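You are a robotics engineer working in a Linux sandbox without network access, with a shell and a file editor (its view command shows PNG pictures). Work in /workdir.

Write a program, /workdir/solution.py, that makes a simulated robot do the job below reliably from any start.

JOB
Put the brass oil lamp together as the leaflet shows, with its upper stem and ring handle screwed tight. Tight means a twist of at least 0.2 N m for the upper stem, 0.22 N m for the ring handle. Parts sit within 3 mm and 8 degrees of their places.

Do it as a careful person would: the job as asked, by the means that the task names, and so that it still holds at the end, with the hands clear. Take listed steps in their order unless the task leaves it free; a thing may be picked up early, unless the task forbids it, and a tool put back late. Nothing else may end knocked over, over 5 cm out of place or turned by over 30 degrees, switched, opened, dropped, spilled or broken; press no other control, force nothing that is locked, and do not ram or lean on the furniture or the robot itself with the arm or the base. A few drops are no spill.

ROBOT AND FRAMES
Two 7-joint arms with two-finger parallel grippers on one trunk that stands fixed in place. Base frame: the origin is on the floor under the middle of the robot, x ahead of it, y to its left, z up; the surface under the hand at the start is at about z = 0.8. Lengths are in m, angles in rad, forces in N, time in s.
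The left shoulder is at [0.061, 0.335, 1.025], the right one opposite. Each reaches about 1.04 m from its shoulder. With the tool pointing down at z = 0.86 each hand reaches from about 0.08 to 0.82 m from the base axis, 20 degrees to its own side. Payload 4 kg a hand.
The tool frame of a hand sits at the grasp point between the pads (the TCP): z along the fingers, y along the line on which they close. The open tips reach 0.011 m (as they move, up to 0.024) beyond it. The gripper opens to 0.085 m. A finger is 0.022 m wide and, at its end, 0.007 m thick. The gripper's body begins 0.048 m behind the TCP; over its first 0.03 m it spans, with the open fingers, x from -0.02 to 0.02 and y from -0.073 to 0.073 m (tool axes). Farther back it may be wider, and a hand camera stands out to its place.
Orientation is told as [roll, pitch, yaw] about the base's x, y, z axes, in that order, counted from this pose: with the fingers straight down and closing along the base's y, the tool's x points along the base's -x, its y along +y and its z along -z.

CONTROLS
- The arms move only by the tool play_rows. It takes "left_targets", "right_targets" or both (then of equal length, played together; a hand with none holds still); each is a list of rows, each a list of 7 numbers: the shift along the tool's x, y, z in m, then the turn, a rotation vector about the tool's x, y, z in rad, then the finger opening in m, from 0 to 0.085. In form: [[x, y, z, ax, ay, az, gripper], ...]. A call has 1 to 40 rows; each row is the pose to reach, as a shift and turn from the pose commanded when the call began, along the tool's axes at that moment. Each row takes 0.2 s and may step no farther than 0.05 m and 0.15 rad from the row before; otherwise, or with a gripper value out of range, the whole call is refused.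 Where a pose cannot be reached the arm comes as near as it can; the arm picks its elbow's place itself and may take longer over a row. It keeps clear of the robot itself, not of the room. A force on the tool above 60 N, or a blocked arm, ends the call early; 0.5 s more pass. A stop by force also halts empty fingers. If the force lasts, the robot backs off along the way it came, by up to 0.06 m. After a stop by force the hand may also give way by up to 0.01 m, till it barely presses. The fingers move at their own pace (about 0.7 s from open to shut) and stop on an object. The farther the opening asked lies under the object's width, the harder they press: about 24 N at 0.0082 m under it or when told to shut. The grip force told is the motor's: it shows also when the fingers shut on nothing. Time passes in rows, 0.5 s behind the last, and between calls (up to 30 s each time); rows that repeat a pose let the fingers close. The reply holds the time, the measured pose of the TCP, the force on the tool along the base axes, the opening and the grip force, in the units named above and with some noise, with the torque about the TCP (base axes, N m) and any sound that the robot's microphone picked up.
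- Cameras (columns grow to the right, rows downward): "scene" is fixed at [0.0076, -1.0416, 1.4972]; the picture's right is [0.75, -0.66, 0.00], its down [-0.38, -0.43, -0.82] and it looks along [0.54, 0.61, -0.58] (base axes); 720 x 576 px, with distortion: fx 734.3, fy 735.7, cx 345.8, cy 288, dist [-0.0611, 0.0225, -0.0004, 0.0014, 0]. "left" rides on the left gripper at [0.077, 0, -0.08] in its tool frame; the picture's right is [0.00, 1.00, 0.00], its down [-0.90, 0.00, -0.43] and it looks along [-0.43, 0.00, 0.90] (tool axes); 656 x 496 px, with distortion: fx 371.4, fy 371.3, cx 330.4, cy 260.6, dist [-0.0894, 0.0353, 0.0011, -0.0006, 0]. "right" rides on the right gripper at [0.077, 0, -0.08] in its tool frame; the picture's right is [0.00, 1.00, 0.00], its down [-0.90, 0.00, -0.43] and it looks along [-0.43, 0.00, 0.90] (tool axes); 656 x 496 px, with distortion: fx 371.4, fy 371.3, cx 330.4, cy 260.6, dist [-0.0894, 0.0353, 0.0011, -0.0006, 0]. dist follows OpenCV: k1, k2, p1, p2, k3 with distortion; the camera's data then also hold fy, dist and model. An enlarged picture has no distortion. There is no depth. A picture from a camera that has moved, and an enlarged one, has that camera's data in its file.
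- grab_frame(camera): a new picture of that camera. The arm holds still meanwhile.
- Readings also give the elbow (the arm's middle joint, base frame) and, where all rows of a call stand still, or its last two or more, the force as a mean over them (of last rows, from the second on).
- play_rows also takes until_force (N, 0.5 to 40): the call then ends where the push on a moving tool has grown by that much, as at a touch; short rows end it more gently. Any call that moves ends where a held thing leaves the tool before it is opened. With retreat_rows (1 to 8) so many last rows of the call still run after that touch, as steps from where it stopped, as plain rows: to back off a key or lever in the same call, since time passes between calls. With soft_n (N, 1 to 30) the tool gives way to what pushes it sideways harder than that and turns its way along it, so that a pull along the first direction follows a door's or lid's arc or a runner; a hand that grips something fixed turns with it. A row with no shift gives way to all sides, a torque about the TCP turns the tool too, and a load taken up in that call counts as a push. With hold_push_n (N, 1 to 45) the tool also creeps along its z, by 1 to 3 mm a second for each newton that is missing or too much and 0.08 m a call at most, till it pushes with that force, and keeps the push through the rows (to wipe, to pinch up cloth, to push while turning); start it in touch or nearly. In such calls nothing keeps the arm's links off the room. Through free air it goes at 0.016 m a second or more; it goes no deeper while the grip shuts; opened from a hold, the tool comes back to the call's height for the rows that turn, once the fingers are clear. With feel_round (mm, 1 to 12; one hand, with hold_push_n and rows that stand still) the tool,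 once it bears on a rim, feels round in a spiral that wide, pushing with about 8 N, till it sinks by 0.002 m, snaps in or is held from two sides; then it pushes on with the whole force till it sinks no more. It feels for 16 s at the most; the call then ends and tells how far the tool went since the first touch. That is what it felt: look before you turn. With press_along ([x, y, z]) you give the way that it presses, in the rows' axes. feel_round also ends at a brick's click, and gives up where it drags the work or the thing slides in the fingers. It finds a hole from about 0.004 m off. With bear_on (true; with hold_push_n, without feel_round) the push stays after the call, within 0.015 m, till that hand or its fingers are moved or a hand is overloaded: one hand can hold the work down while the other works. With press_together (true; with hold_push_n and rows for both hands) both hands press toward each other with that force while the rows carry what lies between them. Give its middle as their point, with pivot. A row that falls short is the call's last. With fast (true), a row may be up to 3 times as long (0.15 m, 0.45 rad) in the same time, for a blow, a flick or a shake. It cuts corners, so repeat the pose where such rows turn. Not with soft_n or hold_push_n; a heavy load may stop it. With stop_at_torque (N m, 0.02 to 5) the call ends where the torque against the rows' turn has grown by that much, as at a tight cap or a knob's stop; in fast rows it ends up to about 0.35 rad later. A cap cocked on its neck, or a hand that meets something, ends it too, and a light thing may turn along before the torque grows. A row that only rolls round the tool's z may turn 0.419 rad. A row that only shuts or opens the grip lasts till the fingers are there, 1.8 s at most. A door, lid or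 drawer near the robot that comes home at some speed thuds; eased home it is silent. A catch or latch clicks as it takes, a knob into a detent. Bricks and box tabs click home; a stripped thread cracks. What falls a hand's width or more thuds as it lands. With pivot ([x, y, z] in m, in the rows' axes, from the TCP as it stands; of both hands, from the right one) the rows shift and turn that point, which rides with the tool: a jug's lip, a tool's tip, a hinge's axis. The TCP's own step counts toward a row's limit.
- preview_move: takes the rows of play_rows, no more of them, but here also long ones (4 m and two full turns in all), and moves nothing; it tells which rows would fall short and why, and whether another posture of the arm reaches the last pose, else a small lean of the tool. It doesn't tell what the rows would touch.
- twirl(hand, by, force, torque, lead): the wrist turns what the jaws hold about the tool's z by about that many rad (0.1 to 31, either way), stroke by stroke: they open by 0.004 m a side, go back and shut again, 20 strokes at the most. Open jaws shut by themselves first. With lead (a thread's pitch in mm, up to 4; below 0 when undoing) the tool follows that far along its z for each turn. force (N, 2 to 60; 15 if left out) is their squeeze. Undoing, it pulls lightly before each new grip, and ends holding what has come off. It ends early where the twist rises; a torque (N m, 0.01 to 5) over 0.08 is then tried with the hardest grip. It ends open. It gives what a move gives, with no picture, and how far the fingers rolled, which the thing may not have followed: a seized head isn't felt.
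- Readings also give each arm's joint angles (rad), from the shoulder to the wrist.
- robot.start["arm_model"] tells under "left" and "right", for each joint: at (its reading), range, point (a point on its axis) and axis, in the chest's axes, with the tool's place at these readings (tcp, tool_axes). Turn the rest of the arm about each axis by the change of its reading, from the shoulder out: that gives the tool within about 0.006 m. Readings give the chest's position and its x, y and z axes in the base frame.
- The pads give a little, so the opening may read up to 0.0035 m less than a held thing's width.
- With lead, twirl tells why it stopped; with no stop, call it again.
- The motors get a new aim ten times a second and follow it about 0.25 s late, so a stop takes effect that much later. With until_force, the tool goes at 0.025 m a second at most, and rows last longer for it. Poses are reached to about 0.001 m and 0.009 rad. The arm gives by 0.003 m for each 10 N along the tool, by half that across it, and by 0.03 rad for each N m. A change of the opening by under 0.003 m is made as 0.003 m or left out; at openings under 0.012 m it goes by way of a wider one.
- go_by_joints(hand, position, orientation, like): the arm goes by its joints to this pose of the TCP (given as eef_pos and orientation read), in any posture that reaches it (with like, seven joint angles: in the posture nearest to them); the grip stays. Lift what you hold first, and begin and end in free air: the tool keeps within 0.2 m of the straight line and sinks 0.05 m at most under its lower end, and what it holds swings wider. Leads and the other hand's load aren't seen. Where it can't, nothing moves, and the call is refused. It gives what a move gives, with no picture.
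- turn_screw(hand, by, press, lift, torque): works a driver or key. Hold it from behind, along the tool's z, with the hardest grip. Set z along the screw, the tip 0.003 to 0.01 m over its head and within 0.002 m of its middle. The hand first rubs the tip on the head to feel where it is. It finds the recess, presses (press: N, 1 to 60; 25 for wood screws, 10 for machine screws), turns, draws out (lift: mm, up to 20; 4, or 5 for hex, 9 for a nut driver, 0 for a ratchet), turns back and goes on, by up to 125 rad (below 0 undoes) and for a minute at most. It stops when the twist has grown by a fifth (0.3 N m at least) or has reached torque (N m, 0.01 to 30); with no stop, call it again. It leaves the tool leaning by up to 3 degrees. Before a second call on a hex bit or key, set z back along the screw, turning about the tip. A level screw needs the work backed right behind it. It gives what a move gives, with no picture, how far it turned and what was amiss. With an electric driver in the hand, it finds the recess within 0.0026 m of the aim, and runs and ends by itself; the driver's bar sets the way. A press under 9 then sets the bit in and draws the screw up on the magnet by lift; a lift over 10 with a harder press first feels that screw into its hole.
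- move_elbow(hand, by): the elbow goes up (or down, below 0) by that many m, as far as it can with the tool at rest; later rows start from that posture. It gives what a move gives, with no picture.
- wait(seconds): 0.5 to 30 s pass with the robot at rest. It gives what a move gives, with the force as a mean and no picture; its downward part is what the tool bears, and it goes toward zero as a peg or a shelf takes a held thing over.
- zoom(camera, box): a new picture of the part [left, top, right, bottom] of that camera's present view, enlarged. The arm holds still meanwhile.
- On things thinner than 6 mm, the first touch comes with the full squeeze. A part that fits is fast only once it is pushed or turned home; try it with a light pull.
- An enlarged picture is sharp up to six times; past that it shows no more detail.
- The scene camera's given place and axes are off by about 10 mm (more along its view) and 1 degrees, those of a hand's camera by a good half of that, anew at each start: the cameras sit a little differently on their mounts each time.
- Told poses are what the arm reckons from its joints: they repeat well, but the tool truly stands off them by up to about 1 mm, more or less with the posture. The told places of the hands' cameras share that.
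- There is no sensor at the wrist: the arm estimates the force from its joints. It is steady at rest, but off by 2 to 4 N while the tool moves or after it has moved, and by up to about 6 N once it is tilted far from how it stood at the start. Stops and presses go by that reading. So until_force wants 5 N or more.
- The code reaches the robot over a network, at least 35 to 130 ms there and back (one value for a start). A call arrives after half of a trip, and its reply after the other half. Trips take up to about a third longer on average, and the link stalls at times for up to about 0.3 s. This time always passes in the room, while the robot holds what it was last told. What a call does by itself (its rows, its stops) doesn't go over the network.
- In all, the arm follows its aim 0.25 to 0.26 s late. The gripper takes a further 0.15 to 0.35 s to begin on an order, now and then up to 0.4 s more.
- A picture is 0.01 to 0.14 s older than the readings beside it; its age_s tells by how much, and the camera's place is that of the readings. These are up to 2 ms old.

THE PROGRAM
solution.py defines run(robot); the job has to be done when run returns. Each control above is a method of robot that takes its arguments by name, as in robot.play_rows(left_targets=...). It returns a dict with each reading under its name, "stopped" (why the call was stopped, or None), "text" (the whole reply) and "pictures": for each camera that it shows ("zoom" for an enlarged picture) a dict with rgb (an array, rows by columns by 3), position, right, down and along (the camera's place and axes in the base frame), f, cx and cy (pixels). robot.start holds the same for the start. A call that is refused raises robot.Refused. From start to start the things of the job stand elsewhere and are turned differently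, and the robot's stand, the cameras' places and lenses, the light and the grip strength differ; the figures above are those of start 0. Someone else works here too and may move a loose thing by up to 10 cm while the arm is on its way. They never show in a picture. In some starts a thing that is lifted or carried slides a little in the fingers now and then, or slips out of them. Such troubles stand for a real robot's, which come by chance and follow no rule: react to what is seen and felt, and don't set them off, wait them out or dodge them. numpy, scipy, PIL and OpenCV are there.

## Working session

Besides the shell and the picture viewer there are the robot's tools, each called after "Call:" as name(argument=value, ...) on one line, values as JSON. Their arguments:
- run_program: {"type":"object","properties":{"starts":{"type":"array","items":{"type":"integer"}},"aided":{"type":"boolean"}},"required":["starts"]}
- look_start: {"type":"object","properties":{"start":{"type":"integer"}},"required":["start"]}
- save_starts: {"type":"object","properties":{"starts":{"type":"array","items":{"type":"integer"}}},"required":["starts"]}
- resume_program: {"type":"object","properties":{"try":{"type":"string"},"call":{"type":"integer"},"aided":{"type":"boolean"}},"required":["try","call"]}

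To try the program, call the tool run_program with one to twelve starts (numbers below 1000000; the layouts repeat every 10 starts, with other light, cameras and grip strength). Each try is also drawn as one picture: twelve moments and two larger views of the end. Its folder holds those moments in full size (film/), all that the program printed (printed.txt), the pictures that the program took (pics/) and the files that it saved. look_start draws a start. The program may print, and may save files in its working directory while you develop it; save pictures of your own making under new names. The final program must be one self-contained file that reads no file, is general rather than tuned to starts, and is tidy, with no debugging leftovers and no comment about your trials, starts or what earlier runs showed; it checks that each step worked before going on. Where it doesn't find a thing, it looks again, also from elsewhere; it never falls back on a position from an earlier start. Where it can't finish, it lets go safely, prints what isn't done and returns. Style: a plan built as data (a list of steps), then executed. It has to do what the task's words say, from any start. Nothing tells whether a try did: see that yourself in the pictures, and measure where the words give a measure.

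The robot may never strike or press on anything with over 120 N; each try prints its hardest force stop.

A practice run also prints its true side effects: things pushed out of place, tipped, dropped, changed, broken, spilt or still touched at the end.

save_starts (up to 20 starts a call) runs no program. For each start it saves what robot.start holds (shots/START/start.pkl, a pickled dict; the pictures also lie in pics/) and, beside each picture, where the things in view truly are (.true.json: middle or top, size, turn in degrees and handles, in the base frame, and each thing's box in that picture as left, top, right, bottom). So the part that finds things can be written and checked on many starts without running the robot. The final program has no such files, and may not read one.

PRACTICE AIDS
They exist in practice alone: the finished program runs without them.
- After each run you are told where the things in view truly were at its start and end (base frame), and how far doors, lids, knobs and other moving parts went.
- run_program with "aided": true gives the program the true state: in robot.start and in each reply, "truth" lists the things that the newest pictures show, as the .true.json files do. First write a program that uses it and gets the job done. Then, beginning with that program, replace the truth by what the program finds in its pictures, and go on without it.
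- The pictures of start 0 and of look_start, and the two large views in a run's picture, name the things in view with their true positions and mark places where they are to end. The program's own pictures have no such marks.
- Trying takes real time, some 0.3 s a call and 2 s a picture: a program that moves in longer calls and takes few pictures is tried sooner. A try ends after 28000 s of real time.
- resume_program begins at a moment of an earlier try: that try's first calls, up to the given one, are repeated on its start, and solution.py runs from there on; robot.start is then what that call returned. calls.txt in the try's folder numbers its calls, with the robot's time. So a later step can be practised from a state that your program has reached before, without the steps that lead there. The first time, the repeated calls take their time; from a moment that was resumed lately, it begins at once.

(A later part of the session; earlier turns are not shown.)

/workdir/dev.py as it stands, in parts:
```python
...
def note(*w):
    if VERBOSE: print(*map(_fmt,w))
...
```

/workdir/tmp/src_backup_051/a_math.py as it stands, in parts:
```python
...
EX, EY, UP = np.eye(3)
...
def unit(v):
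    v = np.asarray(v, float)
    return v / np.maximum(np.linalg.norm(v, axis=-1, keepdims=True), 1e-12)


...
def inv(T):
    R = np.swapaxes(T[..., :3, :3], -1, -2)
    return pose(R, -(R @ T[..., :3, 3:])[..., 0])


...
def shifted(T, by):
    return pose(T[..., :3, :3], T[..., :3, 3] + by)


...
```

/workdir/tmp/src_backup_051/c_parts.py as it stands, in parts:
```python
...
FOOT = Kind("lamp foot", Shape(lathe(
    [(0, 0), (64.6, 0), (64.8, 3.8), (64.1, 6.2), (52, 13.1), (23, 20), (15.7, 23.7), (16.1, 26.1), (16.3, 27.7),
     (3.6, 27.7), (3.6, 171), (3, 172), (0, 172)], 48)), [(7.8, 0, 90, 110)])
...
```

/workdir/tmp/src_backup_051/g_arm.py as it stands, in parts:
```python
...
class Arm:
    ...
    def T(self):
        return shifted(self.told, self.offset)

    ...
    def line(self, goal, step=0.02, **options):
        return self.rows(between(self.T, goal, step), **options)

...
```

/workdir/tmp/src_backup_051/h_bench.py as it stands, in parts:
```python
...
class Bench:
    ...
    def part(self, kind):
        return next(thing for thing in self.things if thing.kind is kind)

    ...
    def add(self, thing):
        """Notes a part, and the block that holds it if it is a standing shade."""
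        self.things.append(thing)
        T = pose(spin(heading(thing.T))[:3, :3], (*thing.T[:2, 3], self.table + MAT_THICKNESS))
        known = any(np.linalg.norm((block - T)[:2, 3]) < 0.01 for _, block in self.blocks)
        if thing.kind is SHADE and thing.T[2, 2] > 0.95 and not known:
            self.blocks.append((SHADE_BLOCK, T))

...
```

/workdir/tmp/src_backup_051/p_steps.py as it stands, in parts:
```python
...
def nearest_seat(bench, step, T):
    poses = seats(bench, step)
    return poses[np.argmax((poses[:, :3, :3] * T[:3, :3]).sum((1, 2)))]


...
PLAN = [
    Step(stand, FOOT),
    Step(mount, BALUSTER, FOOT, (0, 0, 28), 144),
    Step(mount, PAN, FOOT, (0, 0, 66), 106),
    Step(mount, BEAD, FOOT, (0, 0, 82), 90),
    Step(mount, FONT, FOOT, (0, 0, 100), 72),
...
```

```bash
cd /workdir; cat src/g_arm.py src/h_bench.py src/l_moves.py
```

```text
# ---------------------------------------------------------------- one arm of the robot

class Trouble(Exception):
    """A move or a check went wrong."""


class Slip(Trouble):
    """The held thing has left the fingers."""


class Refusal(Trouble):
    """The robot would not do as it was told, and has not moved."""


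TOOL_DOWN = np.diag([-1.0, 1.0, -1.0])
LOST_HOLD = "left the tool"


def tool_pose(p, yaw, tilt):
    """The tool leaning toward the heading yaw by tilt, with its camera on the upper side."""
    R = spin(np.add(yaw, np.pi))[..., :3, :3] @ TOOL_DOWN @ rot(np.multiply.outer(tilt, EY))
    return pose(R, p)


def between(A, B, step, turn=0.12):
    """Evenly spaced poses on the straight way from A to B, without A."""
    shift, twist = B[:3, 3] - A[:3, 3], rotvec(B[:3, :3] @ A[:3, :3].T)
    count = int(max(1, np.ceil(np.linalg.norm(shift) / step), np.ceil(np.linalg.norm(twist) / turn)))
    share = np.arange(1, count + 1)[:, None] / count
    return pose(rot(share * twist) @ A[:3, :3], A[:3, 3] + share * shift)


class Arm:
    def __init__(self, robot, hand, readings):
        self.robot, self.hand, self.readings = robot, hand, readings
        chest = pose(np.array(readings["chest axes"]).T, readings["chest position"])
        self.chain = Chain(readings["arm_model"][hand], chest, SIDE[hand])
        self.lens = {key: readings["pictures"][hand][key] for key in ("f", "cx", "cy", "dist")}
        self.mount, self.camera_offset, self.offset = np.eye(4), np.zeros(3), np.zeros(3)
        self.grip, self.gain = WIDE_OPEN, np.ones(3, np.float32)
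        self.trail, self.shunned = [], []
        self.load = self.hold = self.origin = self.stance = self.other = self.rest = None

    def read(self, name):
        return np.array(self.readings[f"{self.hand}_{name}"])

    @property
    def told(self):
        return pose(Rotation.from_euler("xyz", self.read("orientation")).as_matrix() @ TOOL_DOWN, self.read("eef_pos"))

    @property
    def T(self):
        return shifted(self.told, self.offset)

    @property
    def q(self):
        return self.read("joint angles")

    @property
    def gap(self):
        return float(self.read("finger_gap"))

    @property
    def body(self):
        return finger_shape(round(self.gap / MM), None), self.T

    @property
    def roll_left(self):
        """How far the last joint can still roll the tool clockwise."""
        return self.chain.limit[6, 1] - self.q[6] * np.sign(self.chain.axes[6] @ self.chain.home[:3, 2])

    def call(self, control, **arguments):
        """Uses a control, and checks that nothing has stopped it but what was asked to."""
        try:
            reply = getattr(self.robot, control)(**arguments)
        except self.robot.Refused as refusal:
            raise Refusal(f"{control} was refused: {refusal}") from None
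        self.readings.update({key: value for key, value in reply.items() if key != "pictures"})
        stopped, thing = reply.get("stopped") or "", self.load
        if thing:
            thing.T = self.T @ self.hold
            if LOST_HOLD in stopped or (self.gap < 2 * MM and thing.kind is not SHADE):
                self.load, thing.lost = None, True
                raise Slip(f"the {thing.kind.name} slipped out of the fingers")
        if stopped and LOST_HOLD not in stopped and not {"until_force", "stop_at_torque", "feel_round"} & set(arguments):
            raise Trouble(f"the {self.hand} arm was stopped: {stopped}")
        return reply

    def play(self, steps, **options):
        """Plays rows of shifts and turns; tells whether a touch or a twist ended them."""
        rows = np.c_[steps, np.full(len(steps), self.grip)].tolist()
        stopped = self.call("play_rows", **{f"{self.hand}_targets": rows}, **options)["stopped"]
        return bool(stopped) and LOST_HOLD not in stopped

    def rows(self, tools, **options):
        """Takes the tool through these poses; tells whether a touch stopped it."""
        for first in range(0, len(tools), 40):
            D = inv(tools[first - 1] if first else self.T) @ tools[first:first + 40]
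            if self.play(np.c_[D[:, :3, 3], rotvec(D[:, :3, :3])], **options):
                return True
        if np.linalg.norm((tools[-1] - self.T)[:3, 3]) > 12 * MM:
            raise Trouble(f"the {self.hand} arm fell short")
        return False

    def line(self, goal, step=0.02, **options):
        return self.rows(between(self.T, goal, step), **options)

    def roll(self, by, step, **options):
        """Turns the tool about its own axis; tells whether a twist stopped it."""
        angles = np.linspace(0, by, 1 + int(np.ceil(abs(by) / step)))[1:]
        return self.play(np.outer(angles, (0, 0, 0, 0, 0, 1)), **options)

    def fingers(self, opening):
        opening = float(np.clip(opening, 0, WIDE_OPEN))
        if opening != self.grip:
            self.grip = opening
            self.play(np.zeros((1, 6)))
            if self.readings["stopped"]:
                self.play(np.zeros((1, 6)))

    def swing_to(self, q):
        """Goes by the joints to this posture."""
        T = self.chain.forward(q[None])[0][0]
        angles = Rotation.from_matrix(T[:3, :3] @ TOOL_DOWN).as_euler("xyz")
        self.call("go_by_joints", hand=self.hand, position=T[:3, 3].tolist(), orientation=angles.tolist(), like=q.tolist())

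    def correct(self, view):
        view.T = shifted(view.told @ self.mount, self.camera_offset + self.offset)
        view.tool, view.gain = shifted(view.told_tool, self.offset), self.gain
        return view

    def frame(self):
        picture = self.call("grab_frame", camera=self.hand)["pictures"][self.hand]
        return self.correct(View(picture, self.hand, self.gap, self.told))

    def zoom(self, centre, radius):
        """An enlarged picture of the ball about centre."""
        lens, size = self.lens, np.array([656, 496])
        x = apply(inv(self.T @ CAMERA @ self.mount), centre)
        uv = x[:2] / max(x[2], 0.03)
        spread = min(uv @ uv, 1.5)
        uv = uv * (1 + lens["dist"][0] * spread + lens["dist"][1] * spread ** 2) * lens["f"] + (lens["cx"], lens["cy"])
        half = np.clip(lens["f"] * radius / max(x[2], 0.03), 41, 248) * size / size[1]
        uv = np.clip(uv, half, size - half)
        box = np.r_[uv - half, uv + half].round().astype(int).tolist()
        picture = self.call("zoom", camera=self.hand, box=box)["pictures"]["zoom"]
        return self.correct(View(picture, self.hand, self.gap, self.told))


# ---------------------------------------------------------------- what stands on the table, and ways round it

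MAT_THICKNESS = 14 * MM
SHADE_BLOCK = Shape(prism(oblong(8, 13.5), 0, 13))
FIELD_ORIGIN, FIELD_SIZE = np.array([0.36, -0.64]), np.array([0.70, 1.28])


class Bench:
    """The table with its mats, the lamp's parts and everything else that is in the way."""

    def __init__(self):
        self.table, self.edge = 0.8, (0.0, 0.0)
        self.mats, self.blocks, self.things, self.unseated = [], [], [], []
        self.clutter, self.spot, self.done, self.tried = np.empty((0, 3)), None, {}, []

    def part(self, kind):
        return next(thing for thing in self.things if thing.kind is kind)

    @property
    def loose(self):
        return [thing for thing in self.things if thing not in self.done.values()]

    @property
    def missing(self):
        """The sorts of part whose place is not known, once for each piece."""
        return [kind for kind in KINDS for _ in range(kind.count - sum(thing.kind is kind for thing in self.things))]

    def add(self, thing):
        """Notes a part, and the block that holds it if it is a standing shade."""
        self.things.append(thing)
        T = pose(spin(heading(thing.T))[:3, :3], (*thing.T[:2, 3], self.table + MAT_THICKNESS))
        known = any(np.linalg.norm((block - T)[:2, 3]) < 0.01 for _, block in self.blocks)
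        if thing.kind is SHADE and thing.T[2, 2] > 0.95 and not known:
            self.blocks.append((SHADE_BLOCK, T))

    def move(self, part, T):
        """Notes where a part stands; those that it bears go with it."""
        for thing in self.things:
            if thing.host is part:
                self.move(thing, T @ inv(part.T) @ thing.T)
        part.T = T

    def slide_lamp(self, by):
        foot = self.part(FOOT)
        self.move(foot, shifted(foot.T, by * (1, 1, 0)))

    def with_clutter(self, clutter):
        bench = copy.copy(self)
        bench.clutter = clutter
        return bench

    def trimmed(self, point, trim):
        """This bench with the clutter, whose outline errs on the large side, set back from a point by trim."""
        return self.with_clutter(self.clutter + trim * unit((self.clutter - point) * (1, 1, 0)))

    def drop_lost(self):
        """Strikes off the parts that have gone astray and the steps done with them; tells whether there were any.

        Those from the lamp may still hang near their seats, so these places are kept in mind till they are found.
        """
        lost = [thing for thing in self.things if thing.lost]
        self.things = [thing for thing in self.things if not thing.lost]
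        self.done = {step: thing for step, thing in self.done.items() if thing not in lost}
        self.unseated = [thing for thing in (*self.unseated, *lost) if thing.host and thing.kind in self.missing]
        return bool(lost)

    def ground(self, points, border=3 * MM):
        """The height of the table or mat under these points."""
        unseen = (np.abs(points[..., 1]) > FIELD_SIZE[1] / 2) | (points[..., 0] > FIELD_ORIGIN[0] + FIELD_SIZE[0] - 0.05)
        height = self.table + np.where(points[..., 0] > np.polyval(self.edge, points[..., 1]) - 0.02, 0.33 * unseen, -0.15)
        for shape, T in self.mats:
            over = (np.abs(apply(inv(T), points)[..., :2]) < shape.high[:2] + border).all(-1)
            height[over] = self.table + MAT_THICKNESS
        return height

    def bodies(self, without=()):
        return self.mats + self.blocks + [thing.body for thing in self.things if thing not in without]

    def cloud(self, without=(), cell=3 * MM):
        bodies = self.bodies(without)[len(self.mats):]
        y = np.arange(-0.6, 0.6, 0.01)
        edges = [np.c_[np.polyval(self.edge, y) - 0.01, y, self.table + 0 * y]]
        edges += [apply(T, shape.edge_at[shape.edge_at[:, 2] > 0.013][::2]) for shape, T in self.mats]
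        return np.concatenate([self.clutter, *edges] + [apply(T, shape.cloud(cell)) for shape, T in bodies])

    def above_ground(self, tools, points):
        """For each tool pose, how high the lowest of these points of the tool stands."""
        at = points @ np.swapaxes(tools[:, :3, :3], 1, 2) + tools[:, None, :3, 3]
        return (at[..., 2] - self.ground(at)).min(1)


class Space:
    """The free space round one arm, as the bench stands now."""
    MARGIN = 22 * MM

    def __init__(self, bench, arm):
        self.bench, self.arm = bench, arm
        unseated = [apply(thing.T, thing.kind.shape.cloud(6 * MM)) for thing in bench.unseated if thing.kind in bench.missing]
        self.points = np.concatenate([bench.cloud([arm.load], 6 * MM), self.of_arm(arm.other, arm.other.q), *unseated])
        self.tree = cKDTree(self.points)
        self.load = apply(arm.hold, arm.load.kind.shape.cloud(8 * MM)) if arm.load else np.empty((0, 3))
        self.gap = max(arm.gap, arm.grip)
        self.headroom = max((kind.height for kind in bench.missing), default=0.0)

    @staticmethod
    def of_arm(arm, q, spare=0.0):
        """Points round an arm and its hand, with room to spare."""
        shell = unit([d for d in itertools.product((-1, 0, 1), repeat=3) if any(d)])
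        links = arm.chain.spine(q[None])[0][:, None] + (0.075 + spare) * shell
        hand = apply(arm.chain.forward(q[None])[0][0], hand_corners(WIDE_OPEN))[::3, None] + (0.035 + spare) * shell[::2]
        return thin_out(np.concatenate([links.reshape(-1, 3), hand.reshape(-1, 3)]), 0.015)

    def distance(self, points, most):
        return np.minimum(self.tree.query(points, distance_upper_bound=most)[0], most).min(-1, initial=most)

    def rooms(self, q):
        """How far hand, load and arm stay from the things and from the ground, in rows with a column for each posture."""
        tools, spine = self.arm.chain.forward(q)[0], self.arm.chain.spine(q)
        load = self.load @ np.swapaxes(tools[:, :3, :3], 1, 2) + tools[:, None, :3, 3]
        return np.array([hand_room(tools, self.gap, self.points), self.distance(load, 0.03),
                         self.bench.above_ground(tools, np.r_[hand_corners(self.gap), self.load]) - self.headroom,
                         self.distance(spine, 0.1) - 0.06, (spine[..., 2] - self.bench.ground(spine)).min(1) - 0.06])

    def room(self, q):
        return self.rooms(q).min(0)

    def raised(self, q):
        """Postures with the tool drawn back or lifted from where it is at q, and drawn in as far as the reach asks."""
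        chain = self.arm.chain
        T = chain.forward(q[None])[0][0]
        inward = unit((apply(chain.chest, chain.shoulder) - T[:3, 3]) * (1, 1, 0))
        rises = self.bench.table + np.array([0.12, 0.2, 0.3, 0.4]) - T[2, 3]
        for shift in [-0.06 * T[:3, 2], 0.04 * UP, *np.outer(rises[rises > 0.05], UP)]:
            for back in (0.0, 0.04, 0.09, 0.16):
                path = chain.follow(q, between(T, shifted(T, shift + back * inward), 0.06))
                if path is not None and np.isfinite(chain.strain(path[-1])):
                    yield path[-1]
                    break

    def scattered(self, start, goal, count=6000):
        """Postures strewn ever wider round the straight way from start to goal, clear of the trunk and over the table."""
        chain, chance = self.arm.chain, np.random.default_rng(len(self.arm.trail))
        q = start + (goal - start) * chance.random((count, 1)) + chance.normal(0, np.linspace(0.3, 0.8, count)[:, None], (count, 7))
        tools, _, joints = chain.forward(q)
        within = (np.abs(tools[:, :3, 3] - (0.6, 0.25 * chain.side, self.bench.table + 0.35)) < (0.28, 0.35, 0.25)).all(1)
        return q[np.isfinite(chain.strain(q)) & within & (joints[:, 5, 0] > 0.25) & (joints[:, 3, 1] * chain.side > 0.2)][:400]

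    def route(self, start, goal):
        """Postures from start to goal between which the joints may go evenly, or None."""
        chain = self.arm.chain
        ends = chain.forward(np.array([start, goal]))[0][:, :3, 3]
        rooms = self.rooms(np.array([start, goal]))[:, None]
        at_ends = np.minimum(rooms, np.maximum(rooms.min(0), 8 * MM)) - 3 * MM
        widening = 0.1 + 0.3 * ramp(at_ends, 0, -20 * MM)

        def advance(a, b):
            """The last posture with room round it on the way from a to b; near the ends less room will do."""
            q = np.linspace(a, b, 3 + int(np.abs(b - a) @ (30, 30, 25, 25, 14, 14, 5)))
            away = np.linalg.norm(chain.forward(q)[0][:, None, :3, 3] - ends, axis=-1)
            needed = np.minimum((at_ends + widening * away).min(2), self.MARGIN)
            for first in range(1, len(q), 12):
                tight = (self.rooms(q[first:first + 12]) < needed[:, first:first + 12]).any(0)
                if tight.any():
                    return q[max(first + tight.argmax() - 2, 0)]
            return b

        def grow(tree, target):
            way = min(tree, key=lambda way: effort(way[-1], target))
            tree.append([*way, advance(way[-1], target)])
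            return tree[-1]

        def shortened(way):
            far = next(k for k in range(len(way) - 1, 0, -1) if k == 1 or advance(way[0], way[k]) is way[k])
            return [way[0], *(shortened(way[far:]) if far < len(way) - 1 else way[-1:])]

        if advance(start, goal) is goal:
            return [start, goal]
        trees = [[[end]] + [[end, q] for q in self.raised(end) if advance(end, q) is q] for end in (start, goal)]
        for out, home in sorted(itertools.product(*trees), key=lambda pair: way_length(pair[0] + pair[1][::-1]))[1:]:
            if advance(out[-1], home[-1]) is home[-1]:
                return out + home[::-1]
        for target in (*self.raised((start + goal) / 2), *self.arm.trail[:-7:-1], *self.scattered(start, goal)):
            for side in (0, 1):
                grown = grow(trees[side], target)
                met = grow(trees[1 - side], grown[-1])
                if met[-1] is grown[-1]:
                    return shortened((grown + met[-2::-1])[::1 - 2 * side])
        return None


def way_length(postures):
    return sum(effort(a, b) + 0.3 for a, b in zip(postures, postures[1:]))


def effort(a, b):
    """A measure of the way between postures."""
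    return np.linalg.norm((b - a) * (1, 1, 1, 1, 0.7, 0.7, 0.5), axis=-1)


def go_evenly(arm, goal):
    """Takes the arm towards a posture with all joints moving evenly; tells whether it has kept to that way."""
    start = arm.q
    arm.trail.append(start)
    pieces = int(np.ceil(np.abs(goal - start) @ (1, 1, 1, 1, 0.6, 0.6, 0.2) / 2.5))
    for q in np.linspace(start, goal, pieces + 1)[1:]:
        hop(arm, q)
        if effort(arm.q, q) > 0.4:
            note("strayed", arm.q - q)  # dev
            return False
    return True


def hop(arm, q):
    """Goes to a posture by rows if they lead there as well, else by the joints."""
    tools = arm.chain.forward(np.linspace(arm.q, q, 3 + int(10 * np.abs(q - arm.q).sum())))[0]
    tools = shifted(tools, arm.T[:3, 3] - tools[0, :3, 3])
    by_rows = arm.chain.follow(arm.q, tools[1::3]) if np.abs(q - arm.q).max() < 0.9 else None
    if by_rows is None or np.abs(by_rows[-1] - q).max() > 0.2:
        with contextlib.suppress(Refusal):
            return arm.swing_to(q)
    arm.rows(spaced(tools))


def spaced(tools, step=0.03, turn=0.11):
    """Poses along a path, as far apart as a row may go."""
    D = inv(tools[:-1]) @ tools[1:]
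    length = np.maximum(np.linalg.norm(D[:, :3, 3], axis=1) / step, np.linalg.norm(rotvec(D[:, :3, :3]), axis=1) / turn)
    total = np.r_[0, np.cumsum(length + 1e-6)]
    at = np.linspace(0, total[-1], int(total[-1]) + 2)[1:]
    return pose(Slerp(total, Rotation.from_matrix(tools[:, :3, :3]))(at).as_matrix(),
                np.stack([np.interp(at, total, tools[:, k, 3]) for k in range(3)], 1))


# ---------------------------------------------------------------- getting about and choosing where to look from

OUTLOOKS = tool_pose((0, 0, 0), *np.reshape(np.meshgrid(np.arange(16) * np.pi / 8,
                                                       np.array([-50, -30, -10, 15, 35, 55, 75]) * DEG), (2, -1)))
CLEAR_OF_FINGERS = unit((0, -0.2, 1))


def find_way(space, q):
    """Takes an arm round everything to a posture's tool pose, by a new way whenever it strays; tells whether there was one."""
    arm, goal = space.arm, space.arm.chain.forward(q[None])[0][0]
    for _ in range(4):
        route = space.route(arm.q, q)
        if route is None:
            break
        if all(go_evenly(arm, node) for node in route[1:]) or len(between(arm.T, goal, 0.015)) == 1:
            return True
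    return False


def travel(bench, arm, q):
    """Takes an arm to a posture; one that it fails to get to is shunned from then on."""
    try:
        if not find_way(Space(bench, arm), q):
            raise Trouble("there is no free way for the arm")
    except Trouble as trouble:
        arm.shunned += [] if isinstance(trouble, Slip) else [q]
        raise


def make_way(bench, arm):
    if effort(arm.q, arm.rest) > 0.25:
        travel(bench, arm, arm.rest)


def posture_for(arm, tool):
    """An easy posture near the present one that reaches a pose, or None."""
    (q,), (costs,) = arm.chain.postures(tool[None])
    best = np.argmin(costs + 0.15 * effort(q, arm.q))
    path = arm.chain.follow(q[best], [tool]) if np.isfinite(costs[best]) else None
    return None if path is None else path[-1]


def vantages(bench, arm, centre, radius, distances, worth, without=(), haste=0.35):
    """Free postures in which an arm's camera sees the ball about centre, the best first.

    worth gives a cost for each direction from there to the camera.
    """
    cameras = OUTLOOKS @ CAMERA
    towards, points = -cameras[:, :3, :3] @ CLEAR_OF_FINGERS, bench.cloud([*without, arm.load], 6 * MM) - centre
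    along = points @ towards.T
    in_the_way = (along > radius) & (along < max(distances)) & ((points ** 2).sum(1)[:, None] - along ** 2 < (0.8 * radius) ** 2)
    cost = worth(towards) + 3 * np.minimum(in_the_way.sum(0) * (3 * MM / radius) ** 2, 1)
    tools = np.concatenate([shifted(OUTLOOKS, centre + distance * towards - cameras[:, :3, 3]) for distance in distances])
    q, strain = arm.chain.postures(tools)
    cost = np.concatenate([cost + 0.3 * n for n in range(len(distances))])
    cost += 12 * np.maximum((centre[1] - tools[:, 1, 3]) * SIDE[arm.hand], 0)
    total = strain + haste * effort(q, arm.q) + cost[:, None]
    space = Space(bench, arm)
    for k in np.argsort(total.min(1))[:min(40, np.isfinite(total.min(1)).sum())]:
        path = arm.chain.follow(q[k, total[k].argmin()], tools[k:k + 1])
        if path is not None and space.room(path)[0] > Space.MARGIN:
            yield path[0]


def look_from(bench, arm, postures):
    """Goes to the first of these postures to which there is a free way; tells whether there was one."""
    space = Space(bench, arm)
    return any(find_way(space, q) for q in itertools.islice(postures, 5))


def choose_rest(bench, arm, spot):
    """Has an arm wait from now on at its own side, where its camera watches the lamp at this spot."""
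    wanted = unit((-0.3, SIDE[arm.hand], 0.55))
    places = vantages(bench, arm, spot + 0.18 * UP, 0.03, (0.38, 0.42), lambda towards: 4 * angle_between(towards, wanted),
                      [bench.part(FOOT)], haste=0.0)
    arm.rest = next(places, arm.rest)
```

```bash
cd /workdir; cat src/k_grasp.py src/m_look.py
```

```text
# ---------------------------------------------------------------- ways to hold a part

PAD_HALF, PAD_LENGTH, PAD_CORNER = 10.8 * MM, 37 * MM, 5.25 * MM
# Grips on a shade that has fallen flat: width and height in mm, turn of the closing line from across it in degrees, cost.
SHADE_EDGES = ((15, 3.5, 0, 0.0), (53.4, 49.5, 0, 0.8), (72.5, 36.25, 90, 1.0), (72.5, 36.25, -90, 1.0))


def on_pad(x, z):
    """How far inside the pad's outline a place lies, with z counted from the fingertip."""
    side, end = np.abs(x) - PAD_HALF + PAD_CORNER, z + PAD_CORNER
    out = np.hypot(np.maximum(side, 0), np.maximum(end, 0)) + np.minimum(np.maximum(side, end), 0)
    return np.minimum(PAD_CORNER - out, PAD_LENGTH + z)


@dataclass
class Holds:
    """Tool poses in a part's frame with the widths held and how poor each is; any of turns may be applied to them."""
    poses: np.ndarray
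    widths: np.ndarray
    costs: np.ndarray
    turns: np.ndarray

    def __getitem__(self, some):
        return Holds(self.poses[some], self.widths[some], self.costs[some], self.turns)

    def fitting(self, kind):
        """Those with which nothing but the pads comes near the part, the best first."""
        fits, openings = np.zeros(len(self.poses), bool), np.ceil(self.widths / MM) * MM + 3 * MM
        for opening in np.unique(openings):
            fits[openings == opening] = hand_room(self.poses[openings == opening], opening, kind.shape.cloud(2.5 * MM), 2 * MM) > 1 * MM
        return self[fits][np.argsort(self.costs[fits])]


def look_alikes(kind, steps=24):
    """The turns of a sort of part that make no difference to a grip."""
    count = kind.turns or steps
    turns = spin(np.arange(count) * 2 * np.pi / count)
    return np.r_[turns, turns @ pose(np.diag([1.0, -1.0, -1.0]), UP * kind.height)] if kind.flips else turns


def as_resting(thing):
    """The look-alike of a thing's pose that comes nearest to one of its sort's resting rotations."""
    poses = thing.T @ look_alikes(thing.kind, 360)
    return poses[(poses[:, 2, :3] @ np.array(resting(thing.kind))[:, 2].T).max(1).argmax()]


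@functools.cache
def grasps(kind, rough=False):
    """The holds by a sort of part's listed grips, from all sides."""
    rows, offsets = [], MM * np.array(list(itertools.product((-8, -5, -2.5, 0, 2.5, 5, 8), (2, 3.5, 5.5, 8, 13))))
    for (width, closing, low, high), pitch in itertools.product([*kind.grips, *kind.rough_grips * rough], range(-120, 181, 5)):
        tip, spots = fingertip(width * MM), np.outer(np.linspace(low, high, 5) * MM, UP)
        middle = pose(rot(UP * (closing - 90) * DEG) @ TOOL_DOWN @ rot(pitch * DEG * EY), spots[2])
        for across, depth in offsets[pitch % 2::2]:
            G = middle @ pose(p=(across, 0, depth - tip))
            x, _, z = apply(inv(G), spots).T
            margins = on_pad(x, z - tip)
            touch = ramp(margins, 0, 4.5 * MM).mean()
            if touch > 0.35 and (rough or margins.max() > 3 * MM):
                cost = 2.5 * (1 - touch) + 10 * abs(across) + 0.25 * min(abs(pitch - 44) * DEG, 1.5)
                rows.append((G, width * MM, cost))
    return Holds(*map(np.array, zip(*rows)), look_alikes(kind)).fitting(kind)


@functools.cache
def edge_grasps():
    """The holds by a shade's edges with which the pads reach just past its faces."""
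    rows = []
    for (width, height, turn, cost), pitch, depth in itertools.product(SHADE_EDGES, range(-160, 161, 5), (2.4, 3.2, 4.2, 6)):
        R = rot(turn * DEG * EX) @ TOOL_DOWN @ rot(pitch * DEG * EY)
        down = R[0] * np.sign(R[0, 2])
        lowest = (np.clip(4 * down[0], -1, 1) * (PAD_HALF - PAD_CORNER), 0, fingertip(width * MM) - PAD_CORNER) + PAD_CORNER * down
        rows.append((pose(R, height * MM * UP) @ pose(p=depth * MM * down - lowest), width * MM, cost + 8 / depth + 0.3 * abs(down[0])))
    return Holds(*map(np.array, zip(*rows)), look_alikes(SHADE)).fitting(SHADE)


def pinches(thing, batches, count=1000):
    """Holds from above for a thing as it lies, wherever the two pads meet it squarely; good enough to shift it."""
    chance, T, shape = np.random.default_rng(0), as_resting(thing), thing.kind.shape
    points, found = shape.cloud(max(1.5 * MM, shape.radius / 20)).astype(np.float32), []
    for _ in range(batches):
        yaw, tilt, across, depth = chance.uniform((0, -50 * DEG, -9 * MM, 2 * MM), (2 * np.pi, 70 * DEG, 9 * MM, 12 * MM), (count, 4)).T
        lean = rot(np.outer(chance.normal(0, 7 * DEG, count), EX))
        tips = inv(T) @ tool_pose(apply(T, chance.choice(points, count)), yaw, tilt) @ pose(lean, np.c_[across, 0 * yaw, depth])
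        x, y, z = np.moveaxis((points - tips[:, None, :3, 3].astype(np.float32)) @ tips[:, :3, :3].astype(np.float32), 2, 0)
        margin = on_pad(x, z)
        ends, margins, centres = [], [], []
        for side in (y, -y):
            ends.append(np.where(margin > 0, side, -1).max(1))
            touched = (margin > 0) & (side > ends[-1][:, None] - 0.3 * MM)
            margins.append(np.where(touched, margin, 0).max(1))
            centres.append(np.c_[(x * touched).sum(1), (z * touched).sum(1)] / np.maximum(touched.sum(1), 1)[:, None])
        widths, margins = sum(ends), np.minimum(*margins)
        skew = np.linalg.norm(centres[0] - centres[1], axis=1) / np.maximum(widths, 5 * MM)
        good = (margins > 2 * MM) & (skew < 0.25) & (widths > 3.5 * MM) & (widths < WIDE_OPEN - 6 * MM)
        shift = np.c_[0 * yaw, (ends[0] - ends[1]) / 2, -fingertip(np.clip(widths, 0, WIDE_OPEN))]
        found.append([part[good] for part in (tips @ pose(p=shift), widths, 1.5 + 4 * skew + 2 * ramp(margins, 6 * MM, 2 * MM))])
    return Holds(*map(np.concatenate, zip(*found)), np.eye(4)[None]).fitting(thing.kind)


# ---------------------------------------------------------------- choosing how to take a part and put it down

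BACK_OFF = np.array([8, 18, 30, 45]) * MM
OVER_GROUND, BESIDE_THINGS = 0.8 * MM, 1.5 * MM
ON_GROUND = -2.2 * MM  # a flat thing is only caught with the fingertips resting on the table


@dataclass
class Goal:
    """Poses at which a part is held, how far it goes straight up from them, and a cost for the tool's poses there."""
    poses: np.ndarray
    rise: float
    cost: callable = lambda tools: 0.0


@dataclass
class Stance:
    """How the hand stands at a part: it comes or goes open by way of back, and laden by way of above."""
    cost: float
    tool: np.ndarray
    part: np.ndarray
    opening: float
    back: np.ndarray
    above: np.ndarray
    q_back: np.ndarray
    q_above: np.ndarray


class Stances:
    """All the ways in which one arm can hold a part at a goal."""

    def __init__(self, bench, arm, thing, goal, holds, widths):
        self.bench, self.arm, self.kind, poses = bench, arm, thing.kind, goal.poses
        self.poses, self.rise, self.widths = poses, goal.rise, widths
        self.tools, self.floor = poses @ holds[:, None], ON_GROUND if thing.kind is SHADE else OVER_GROUND
        middles = (poses @ pose(p=thing.kind.shape.middle))[:, :3, 3]
        lowest = np.array([(tools[:, 2, :3] @ self.corners(n).T).min(1) + tools[:, 2, 3] for n, tools in enumerate(self.tools)])
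        free = lowest > bench.ground(middles, -0.015) + self.floor
        _, first, group = np.unique(np.c_[holds[:, :3, :3].reshape(-1, 9), widths].round(3) + 0.0, True, True, axis=0)
        reach = np.full((len(first), len(poses)), np.inf)
        np.minimum.at(reach, group.ravel(), np.where(free, 0, np.inf))
        for some in np.array_split(np.argwhere(reach == 0), 1 + reach.size // 2000):
            reach[tuple(some.T)] = self.reaches(self.tools[first[some[:, 0]], some[:, 1]])[1].min(1) if len(some) else 0
        self.rough = np.where(free, reach[group.ravel()] + goal.cost(self.tools), np.inf)
        self.bound = self.rough.min(1)
        points = np.concatenate([bench.cloud([thing]), Space.of_arm(arm.other, arm.other.rest, Space.MARGIN)])
        away = cKDTree(middles).query(points)[0]
        self.points = np.r_[points[away < 0.08], thin_out(points[(away >= 0.08) & (away < 0.45)], 8 * MM)]
        self.tree = cKDTree(self.points)
        self.found = {}

    def corners(self, n):
        return hand_corners(round(self.widths[n] + 2 * MM, 3))

    def reaches(self, tools):
        """Postures for tool poses with their costs; those that the arm has failed to get to cost more."""
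        q, low = self.arm.chain.postures(tools)
        high = self.arm.chain.postures(shifted(tools, UP * self.rise))[1]
        shunned = sum(2 * ramp(effort(q, other), 1.0, 0.3) for other in self.arm.shunned)
        across = 3 * ramp(SIDE[self.arm.hand] * tools[:, 1:2, 3], -0.15, -0.35)
        return q, (low + high) / 2 + 0.08 * effort(q, self.arm.q) + across + shunned

    def best(self, n):
        """The best stance with the n-th hold, or None."""
        if n not in self.found:
            self.found[n] = self.search(n)
        return self.found[n]

    def search(self, n):
        options = np.argsort(self.rough[n])[:min(40, np.isfinite(self.rough[n]).sum())]
        clear = self.bench.above_ground(self.tools[n, options], self.corners(n))
        options, clear = options[clear > self.floor], clear[clear > self.floor]
        room = hand_room(self.tools[n, options], self.widths[n] + 6 * MM, self.points, 10 * MM)
        costs = np.where(room > BESIDE_THINGS, self.rough[n, options] + ramp(clear, 3.5 * MM, OVER_GROUND) ** 2, np.inf)
        bounds, best = costs + self.cramped(room), None
        for k in np.argsort(bounds)[:4]:
            if bounds[k] < (best.cost if best else np.inf):
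                stance = self.checked(n, options[k], costs[k])
                best = stance if stance and (not best or stance.cost < best.cost) else best
        return best

    @staticmethod
    def cramped(room):
        return ramp(room, 10 * MM, BESIDE_THINGS) ** 2

    def follow(self, q, tools):
        """The postures along these tool poses if they are easy and free, else None."""
        chain = self.arm.chain
        path = chain.follow(q, tools)
        if path is None or np.isinf(chain.strain(path)).any():
            return None
        return path if self.tree.query(chain.spine(path), distance_upper_bound=0.08)[0].min() > 0.07 else None

    def checked(self, n, k, base_cost):
        tool, width = self.tools[n, k], self.widths[n]
        above = shifted(tool, np.outer(np.linspace(0, self.rise, 2 + int(self.rise / 0.015)), UP))
        laden = hand_room(above, width, self.points, 10 * MM).min()
        (q,), (costs,) = self.reaches(tool[None])
        paths = (self.follow(start, above[[0, len(above) // 2, -1]]) for start in q[np.argsort(costs)[:min(3, np.isfinite(costs).sum())]])
        rising = next((path for path in paths if path is not None), None) if laden > BESIDE_THINGS else None
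        if rising is None:
            return None
        own, best = apply(self.poses[k], self.kind.shape.cloud(3 * MM)), None
        ways = [(-tool[:3, 2], 0.0), (UP, 0.1)]
        ways += [(tool[:3, 0], 0.5), (-tool[:3, 0], 0.5)] if self.rise == 0 else []
        for spare, (way, extra) in itertools.product((18 * MM, 11 * MM, 6 * MM), ways):
            cost = base_cost + extra + 0.7 * ramp(spare, 18 * MM, 6 * MM) ** 2
            if best and cost + self.cramped(laden) >= best.cost:
                continue
            opening, back = min(width + spare, WIDE_OPEN), shifted(tool, np.outer(np.r_[0, BACK_OFF], way))
            room = min(hand_room(back, opening, self.points, 10 * MM).min(), hand_room(back[1:], opening, own, 3 * MM).min() * 4,
                       self.bench.above_ground(back, hand_corners(opening)).min() * 10, laden)
            cost += self.cramped(room)
            leaving = self.follow(rising[0], back[-1:]) if room > BESIDE_THINGS and not (best and cost >= best.cost) else None
            if leaving is not None:
                best = Stance(cost, tool, self.poses[k], opening, back[-1], above[-1], leaving[-1], rising[-1])
        return best


@dataclass
class Transfer:
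    cost: float
    arm: Arm
    thing: Thing
    hold: np.ndarray
    width: float
    pick: Stance
    place: Stance


def plan_transfer(bench, arm, thing, holds, goals, beat=np.inf):
    """The best way for one arm to take a thing by one of these holds to one of these goals, or None."""
    T = as_resting(thing)
    lever = np.cross(T[2, :3], thing.kind.shape.cloud(3 * MM).mean(0) - (holds.poses @ pose(p=0.012 * UP))[:, :3, 3])
    costs = holds.costs + np.linalg.norm(lever, axis=1) / 0.05 * (abs(T[2, 2]) < 0.8 or len(holds.turns) == 1)
    tried = sum((holds.poses[:, :3, :3] * hold[:3, :3]).sum((1, 2)) > 1 + 2 * np.cos(30 * DEG)
                for kind, hand, hold in bench.tried if kind is thing.kind and hand == arm.hand)
    costs = costs + 0.6 * tried ** 3
    picks, best = Stances(bench, arm, thing, Goal(T @ holds.turns, 0.035), holds.poses, holds.widths), None
    for goal in goals:
        some = [n for n in np.nonzero(costs + picks.bound < beat)[0] if picks.found.get(n, True)]
        if not some:
            break
        places = Stances(bench, arm, thing, goal, holds.poses[some], holds.widths[some])
        bound = (costs + picks.bound)[some] + places.bound
        for m in np.argsort(bound):
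            if bound[m] >= beat:
                break
            n = some[m]
            pick = picks.best(n)
            place = pick and costs[n] + pick.cost + places.bound[m] < beat and places.best(m)
            cost = costs[n] + pick.cost + place.cost + 0.15 * max(effort(pick.q_above, place.q_above) - 1.5, 0) if place else np.inf
            if cost < beat:
                best = Transfer(cost, arm, thing, holds.poses[n], holds.widths[n], pick, place)
                beat = 0.9 * best.cost - 0.1
    return best


# ---------------------------------------------------------------- the survey, and close looks at single parts

SURVEY = ((0.52, 0.42, 0, 35), (0.69, 0.40, -25, 30), (0.70, 0.22, 0, 30), (0.61, 0.03, -25, 27),
          (0.50, 0.02, 45, 35), (0.55, 0.20, 80, 15), (0.45, 0.20, 0, 55), (0.56, 0.30, -70, 20))
SURVEY_HEIGHT, PARKED = 0.33, (0.40, 0.45, 0.36)


def survey_poses(bench, arm):
    side = SIDE[arm.hand]
    return [tool_pose((x, y * side, bench.table + SURVEY_HEIGHT), yaw * side * DEG, tilt * DEG) for x, y, yaw, tilt in SURVEY]


def survey(bench, arms):
    """Pictures the table in pairs from many sides, sets the cameras by that and maps what stands there."""
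    for arm in arms.values():
        parked = tool_pose(np.multiply(PARKED, (1, SIDE[arm.hand], 1)) + bench.table * UP, 0, 25 * DEG)
        arm.line(shifted(arm.T, (parked - arm.T)[:3, 3] * (0, 0, 1)), 0.04)
        arm.rest = posture_for(arm, parked)
    firsts, seconds = [], []
    for arm in arms.values():
        make_way(bench, arm.other)
        for tool in survey_poses(bench, arm):
            q = posture_for(arm, tool)
            if q is not None:
                go_evenly(arm, q)
                firsts.append(arm.frame())
                arm.line(arm.T @ pose(p=0.04 * SIDE[arm.hand] * EY), 0.04)
                seconds.append(arm.frame())
                keep(firsts[-1], "survey"), keep(seconds[-1], "survey")  # dev
    bench.table = calibrate(arms, firsts, bench.table)
    for arm in arms.values():
        balance(arm, firsts, bench.table)
    clouds = [stereo_points(a, arms[b.hand].correct(b)) for a, b in zip(firsts, seconds)]
    bench.mats, bench.edge = find_mats(firsts, bench.table), find_edge(clouds, bench.table)
    relief = find_relief(firsts, clouds, bench.table)
    bench.clutter = clutter_points(bench, relief)
    take_stock(bench, arms, firsts, 4)
    bench.clutter = clutter_points(bench, relief)


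def search(bench, arms):
    """Pictures the table anew, strikes off what no longer lies where it did, and looks for all that is missing."""
    wide = []
    for arm in sorted(arms.values(), key=lambda arm: -effort(arm.q, arm.rest)):
        get_ready(bench, arm)
        for tool in survey_poses(bench, arm):
            postures = (posture_for(arm, shifted(tool, rise * UP)) for rise in (0.0, 0.05))
            if look_from(bench, arm, (q for q in postures if q is not None and Space(bench, arm).room(q[None])[0] > Space.MARGIN)):
                wide.append(arm.frame())
                keep(wide[-1], "wide")  # dev
    for thing in bench.loose:
        thing.lost = thing not in [arm.load for arm in arms.values()] and brassiness(thing, wide) < 0.45
        note("brassiness", thing.kind.name, brassiness(thing, wide))  # dev
    bench.drop_lost()
    take_stock(bench, arms, wide, 4, [site_of(thing) for thing in bench.unseated])


def site_of(thing):
    return Site(thing.middle, max(0.05, thing.kind.shape.radius + 0.012), [thing.kind])


def find_again(bench, arms, thing):
    """Looks afresh at a thing that may have rolled or toppled."""
    bench.things.remove(thing)
    take_stock(bench, arms, [], 2, [site_of(thing)])


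def brassiness(thing, views):
    """How much like brass these views show the place of a thing."""
    points = apply(thing.T, thing.kind.shape.cloud(3 * MM))
    samples = [view.brass[tuple(uv[view.inside(uv)].astype(int).T[::-1])] for view in views for uv in [view.project(points)[0]]]
    brass, shown = np.concatenate(samples).sum(0) + 255.0
    return brass / shown


def get_ready(bench, arm):
    """Clears the way and the sight for an arm that is to look about."""
    make_way(bench, arm.other)
    if not arm.load:
        arm.fingers(WIDE_OPEN)


def take_stock(bench, arms, wide, rounds, hints=()):
    """Has close looks where wide pictures hint at missing parts, and notes those that are there."""
    seen = []
    for _ in range(rounds):
        sites = [next((old for old in seen if np.linalg.norm(old.centre - site.centre) < 8 * MM and site.kinds[0] in old.kinds), site)
                 for site in find_sites(bench, wide, bench.missing)]
        sites = [site for site in (*hints, *sites) if site not in seen or (site.verdict[2] > 0.3 and len(site.views) < 6)]
        sites = sites[:len(bench.missing) + 1]
        note("sites", len(sites), [k.name for k in bench.missing])  # dev
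        examine(bench, arms, sites)
        seen = accept(bench, sites + [site for site in seen if site not in sites])
        if not bench.missing or not sites:
            break


def shows(bench, arm, point, radius):
    """Whether a hand's camera has the ball about a point in its picture, clear of the fingers and of tall things."""
    camera = arm.T @ CAMERA
    x = apply(inv(camera), point)
    fingers = apply(inv(CAMERA), finger_shape(round(arm.gap / MM)).cloud(4 * MM))
    tall = bench.clutter[np.linalg.norm(bench.clutter - point, axis=1) > 2 * radius + 0.03]
    in_the_way = cKDTree(np.linspace(point, camera[:3, 3], 40)).query(tall, distance_upper_bound=0.02)[0] < 0.6 * radius
    return ((np.abs(x[:2]) + radius < x[2] * np.array([0.85, 0.62])).all() and in_the_way.sum() < 6
            and angle_between(fingers, x).min() * x[2] > radius)


def examine(bench, arms, sites):
    """Takes close pictures of each site from sides that are new to it."""
    def novelty(site, towards):
        return np.min([angle_between(towards, view.eye - site.centre) for view in site.views] + [towards[..., 0] + 9], 0)

    middle = np.mean([T[1, 3] for _, T in bench.mats] or [0.0])
    wanted = {site: max(3, len(site.views) + 2) for site in sites}
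    for arm in sorted(arms.values(), key=lambda arm: -effort(arm.q, arm.rest)):
        own = [site for site in sites if (site.centre[1] > middle) == (arm.hand == "left")]
        while own := [site for site in own if len(site.views) < wanted[site]]:
            seed = min(own, key=lambda site: (len(site.views), np.linalg.norm(site.centre - np.mean([s.centre for s in own], 0))))
            had = len(seed.views)
            get_ready(bench, arm)
            look_from(bench, arm, vantages(
                bench, arm, seed.centre, 0.04, (0.33, 0.38, 0.28) if len(own) > 2 else (0.26, 0.32, 0.38),
                lambda towards: 2 * np.abs(towards[:, 2] - 0.72) + 4 * ramp(novelty(seed, towards), 65 * DEG, 15 * DEG)))
            for site in own:
                towards = unit((arm.T @ CAMERA)[:3, 3] - site.centre)
                if shows(bench, arm, site.centre, min(0.5 * site.radius, 0.04)) and novelty(site, towards) > 22 * DEG:
                    site.views.append(arm.zoom(site.centre, site.radius))
                    keep(site.views[-1], "site", centre=site.centre, radius=site.radius, kinds=[k.name for k in site.kinds])  # dev
            own = [site for site in own if site is not seed or len(site.views) > had]


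def zoom_on(arm, points, border=8 * MM):
    """An enlarged picture that holds these points."""
    centre = (points.min(0) + points.max(0)) / 2
    return arm.zoom(centre, 1.1 * np.linalg.norm(points - centre, axis=1).max() + border)


def grounded(bench, kind, R, middle):
    """The pose in which a part so turned rests on the table or mat with its middle over a point."""
    T = pose(R, middle - R @ kind.shape.middle)
    low = apply(T, kind.shape.vertices)
    return shifted(T, UP * (bench.ground(low, 0.0) - low[:, 2]).max())
```

```bash
cd /workdir; cat src/x_dev.py; ls runs/050_start82 | head -40; ./lg.sh 050_start82 | tail -50 | cut -c1-200
```

```text
# ================================================================ development only
import pickle, time, os, sys, glob
np.seterr(all='ignore')
np.set_printoptions(precision=2, suppress=True, linewidth=200)
def keep(view, tag, **more):
    d = {k: v for k, v in view.__dict__.items() if k not in ("layers", "brass")}
    d["rgb"] = cv2.imencode(".png", view.rgb)[1]
    with open("views.pkl", "ab") as f:
        pickle.dump((tag, d, dict(more, call=Recorder.count)), f)
    return view
def _fmt(w):
    if isinstance(w, (float, np.floating)): return "%.2f" % w
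    if isinstance(w, (list, tuple)): return "(" + " ".join(map(_fmt, w)) + ")"
    return str(w)
def note(*words):
    with open("log.txt", "a") as f:
        print("#", Recorder.count, "cpu%.0f" % time.process_time(), *map(_fmt, words), file=f)
class Recorder:
    count = 0
    def __init__(self, robot):
        self.robot, self.Refused, self.start = robot, robot.Refused, robot.start
    def __getattr__(self, control):
        def call(**a):
            hand = a.get("hand") or a.get("camera") or ("left" if "left_targets" in a else "right")
            rows = a.get(hand + "_targets")
            opts = {k: (np.round(v, 3).tolist() if not isinstance(v, (str, bool)) else v) for k, v in a.items() if "targets" not in k and k not in ("hand", "camera", "like", "orientation")}
            what = f"{control} {hand[0]} " + (f"n{len(rows)} {np.array(rows[-1]) * (1000, 1000, 1000, 57.3, 57.3, 57.3, 1000)} " if rows else "") + str(opts or "")
            try:
                r = getattr(self.robot, control)(**a)
            except self.robot.Refused as e:
                print("R", what, "REFUSED", e, file=open("log.txt", "a")); raise
            Recorder.count += 1
            with open("log.txt", "a") as f:
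                if hand + "_eef_pos" in r:
                    g = lambda n: np.array(r[f"{hand}_{n}"])
                    print(Recorder.count, "t%.0f" % r["time"], what, "->", g("eef_pos") * 1000, "F", g("force").round(1), "M", g("moment"), "gap %.1f/%.0f" % (g("finger_gap") * 1000, g("finger_force")), (r["stopped"] or "").replace("the force on the tool changed by as much as was asked", "TOUCH").replace("; the commanded pose now lies on the row's line, as far along as the tool got", ""), file=f)
                    known = ("time:", "left_", "right_", "chest", "truth", "left joints allow", "right joints allow", "stopped in row")
                    rest = [l for l in r["text"].split("\n") if l.strip() and not l.startswith(known)]
                    if rest: print("    TEXT", " | ".join(rest)[:600], file=f)
                else:
                    print(Recorder.count, what, file=f)
            return r
        return call
class _P(pickle.Pickler):
    def persistent_id(self, o):
        if isinstance(o, Kind): return ("kind", o.name)
        if isinstance(o, Recorder): return ("robot",)
        if isinstance(o, Step): return ("step", PLAN.index(o))
        if isinstance(o, type) and o.__module__ == Kind.__module__: return ("class", o.__name__)
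    def reducer_override(self, o):
        if type(o).__module__ == Kind.__module__ and not isinstance(o, type) and not callable(o):
            return (object.__new__, (type(o),), {k: v for k, v in o.__dict__.items() if k not in ("layers", "brass", "pictures")})
        return NotImplemented
def checkpoint(name, state):
    note("CHECKPOINT", name)
    with open(f"state_{Recorder.count:04d}_{name}.pkl", "wb") as f:
        _P(f).dump(state)
def restore(path, robot):
    class U(pickle.Unpickler):
        def persistent_load(self, p):
            return robot if p[0] == "robot" else PLAN[p[1]] if p[0] == "step" else globals()[p[1]] if p[0] == "class" else next(k for k in KINDS if k.name == p[1])
    Recorder.count = int(os.path.basename(path).split("_")[1])
    out = U(open(path, "rb")).load()
    out[0].__dict__.setdefault("tried", []), out[0].__dict__.setdefault("unseated", [])
    for t in out[0].things: t.__dict__.setdefault("wound", 0.0)
    for a in out[1].values(): a.__dict__.setdefault("trail", []), a.__dict__.setdefault("shunned", [])
    return out
def describe(transfer):
    def one(st):
        z = st.tool[:3, 2]
        return 'tilt %.0f az %.0f camz %.2f open %.0f c %.2f' % (np.degrees(np.arccos(np.clip(-z[2], -1, 1))), np.degrees(np.arctan2(z[1], z[0])), st.tool[2, 0], st.opening * 1000, st.cost)
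    return transfer and '%s %.2f w%.0f | %s | %s' % (transfer.arm.hand, transfer.cost, transfer.width * 1000, one(transfer.pick), one(transfer.place))
def upgrade(bench, arms):
    """old pickles"""
    bench.done = {}
    for a in arms.values(): a.stance = a.origin = None
    for t in bench.things: t.host, t.lost = None, False
    for step in PLAN:
        c = [t for t in bench.things if t.kind is step.kind and getattr(t, "mounted", False)]
        if c and step.action is mount:
            t = min(c, key=lambda t: np.linalg.norm(t.T[:3, 3] - apply(bench.part(step.host).T, np.array(step.seat) * MM)))
            t.host = bench.part(step.host); bench.done[step] = t
            if t.kind is WICK: t.T = t.host.T @ pose(p=np.array(step.seat) * MM)
        elif c: bench.done[step] = c[0]
    return bench, arms
def spy(arm):
    """aided runs: the true turns of the lamp's parts"""
    if "truth" in arm.readings or getattr(spy, "on", False):
        arm.other.zoom(arm.T[:3, 3] - 0.05 * UP, 0.12)
        note("TRUE", *["%s %.0f z%.0f" % (t["name"].split()[-1], t["yaw"], t["centre"][2] * 1000) for t in arm.readings["truth"] if t["name"].split()[-1] in ("foot", "font", "stem", "bar", "handle", "lid", "holder")])
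calls.txt
film
film.png
log.txt
pics
printed.txt
solution.py
state_0148_survey.pkl
state_0202_s0.pkl
state_0229_s1.pkl
state_0256_s2.pkl
state_0281_s3.pkl
state_0304_s4.pkl
state_0328_s5.pkl
state_0350_s6.pkl
state_0373_s7.pkl
state_0398_s8.pkl
state_0424_s9.pkl
state_0473_s10.pkl
state_0548_s11.pkl
state_0576_s12.pkl
state_0603_s13.pkl
state_0630_s14.pkl
state_0697_trouble.pkl
state_0738_s15.pkl
state_0765_s16.pkl
state_0799_trouble.pkl
state_0862_trouble.pkl
state_0920_trouble.pkl
views.pkl
# 920 plan lamp shade 2 4 None
# 920 plan lamp shade 1 4 None
# 920 plan lamp shade 2 4 None
# 920 plan lamp shade 1 4 None
# 920 SETBACK mount the lamp shade there is no way to bring the lamp shade to its place
# 920 CHECKPOINT trouble
# 920 plan lamp shade 2 1 None
# 920 plan lamp shade 2 4 None
# 920 plan lamp shade 1 4 None
# 920 plan lamp shade 2 4 None
# 920 plan lamp shade 1 4 None
# 920 plan lamp shade 2 4 None
# 920 plan lamp shade 1 4 None
# 920 plan lamp shade 2 4 None
# 920 plan lamp shade 1 4 None
# 920 SETBACK mount the lamp shade there is no way to bring the lamp shade to its place
# 920 CHECKPOINT trouble
# 920 plan lamp shade 2 1 None
# 920 plan lamp shade 2 4 None
# 920 plan lamp shade 1 4 None
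# 920 plan lamp shade 2 4 None
# 920 plan lamp shade 1 4 None
# 920 plan lamp shade 2 4 None
# 920 plan lamp shade 1 4 None
# 920 plan lamp shade 2 4 None
# 920 plan lamp shade 1 4 None
# 920 SETBACK mount the lamp shade there is no way to bring the lamp shade to its place
# 920 CHECKPOINT trouble
# 920 plan lamp shade 2 1 None
# 920 plan lamp shade 2 4 None
# 920 plan lamp shade 1 4 None
# 920 plan lamp shade 2 4 None
# 920 plan lamp shade 1 4 None
# 920 plan lamp shade 2 4 None
# 920 plan lamp shade 1 4 None
# 920 plan lamp shade 2 4 None
# 920 plan lamp shade 1 4 None
# 920 SETBACK mount the lamp shade there is no way to bring the lamp shade to its place
# 920 CHECKPOINT trouble
# 920 plan lamp shade 2 1 None
# 920 plan lamp shade 2 4 None
# 920 plan lamp shade 1 4 None
# 920 plan lamp shade 2 4 None
# 920 plan lamp shade 1 4 None
# 920 plan lamp shade 2 4 None
# 920 plan lamp shade 1 4 None
# 920 plan lamp shade 2 4 None
# 920 plan lamp shade 1 4 None
# 920 SETBACK mount the lamp shade there is no way to bring the lamp shade to its place
# 920 CHECKPOINT trouble
```

```bash
cd /workdir; cat > tmp/drop.py <<'EOF'

_insert, _dropped = insert, set()
DROPS = {"94": 16, "95": 16, "96": 16, "97": 17, "98": 17, "99": 17}
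def insert(bench, arm, stance, step):
    n = os.getcwd().rsplit("start", 1)[-1]
    if DROPS.get(n) == PLAN.index(step) and not _dropped:
        _dropped.add(n)
        seat = nearest_seat(bench, step, stance.part)
        out = unit((seat[:3, 3] - bench.part(FOOT).T[:3, 3]) * (1, 1, 0))
        note("DELIBERATE DROP")
        arm.line(shifted(seat @ inv(arm.hold), 0.025 * UP + 0.012 * out))
        arm.stance = stance
        return
    return _insert(bench, arm, stance, step)
EOF
./build.sh tmp/drop.py; grep -n "Step(" src/p_steps.py | head -3; python3 - <<'EOF'
from dev import *
print([(i,str(s)) for i,s in enumerate(PLAN)][14:])
EOF
```

```text
2913 solution.py
249:    Step(stand, FOOT),
250:    Step(mount, BALUSTER, FOOT, (0, 0, 28), 144),
251:    Step(mount, PAN, FOOT, (0, 0, 66), 106),
[(14, 'mount the ring handle'), (15, 'screw the ring handle'), (16, 'mount the lamp shade'), (17, 'mount the lamp shade'), (18, 'finish')]
```

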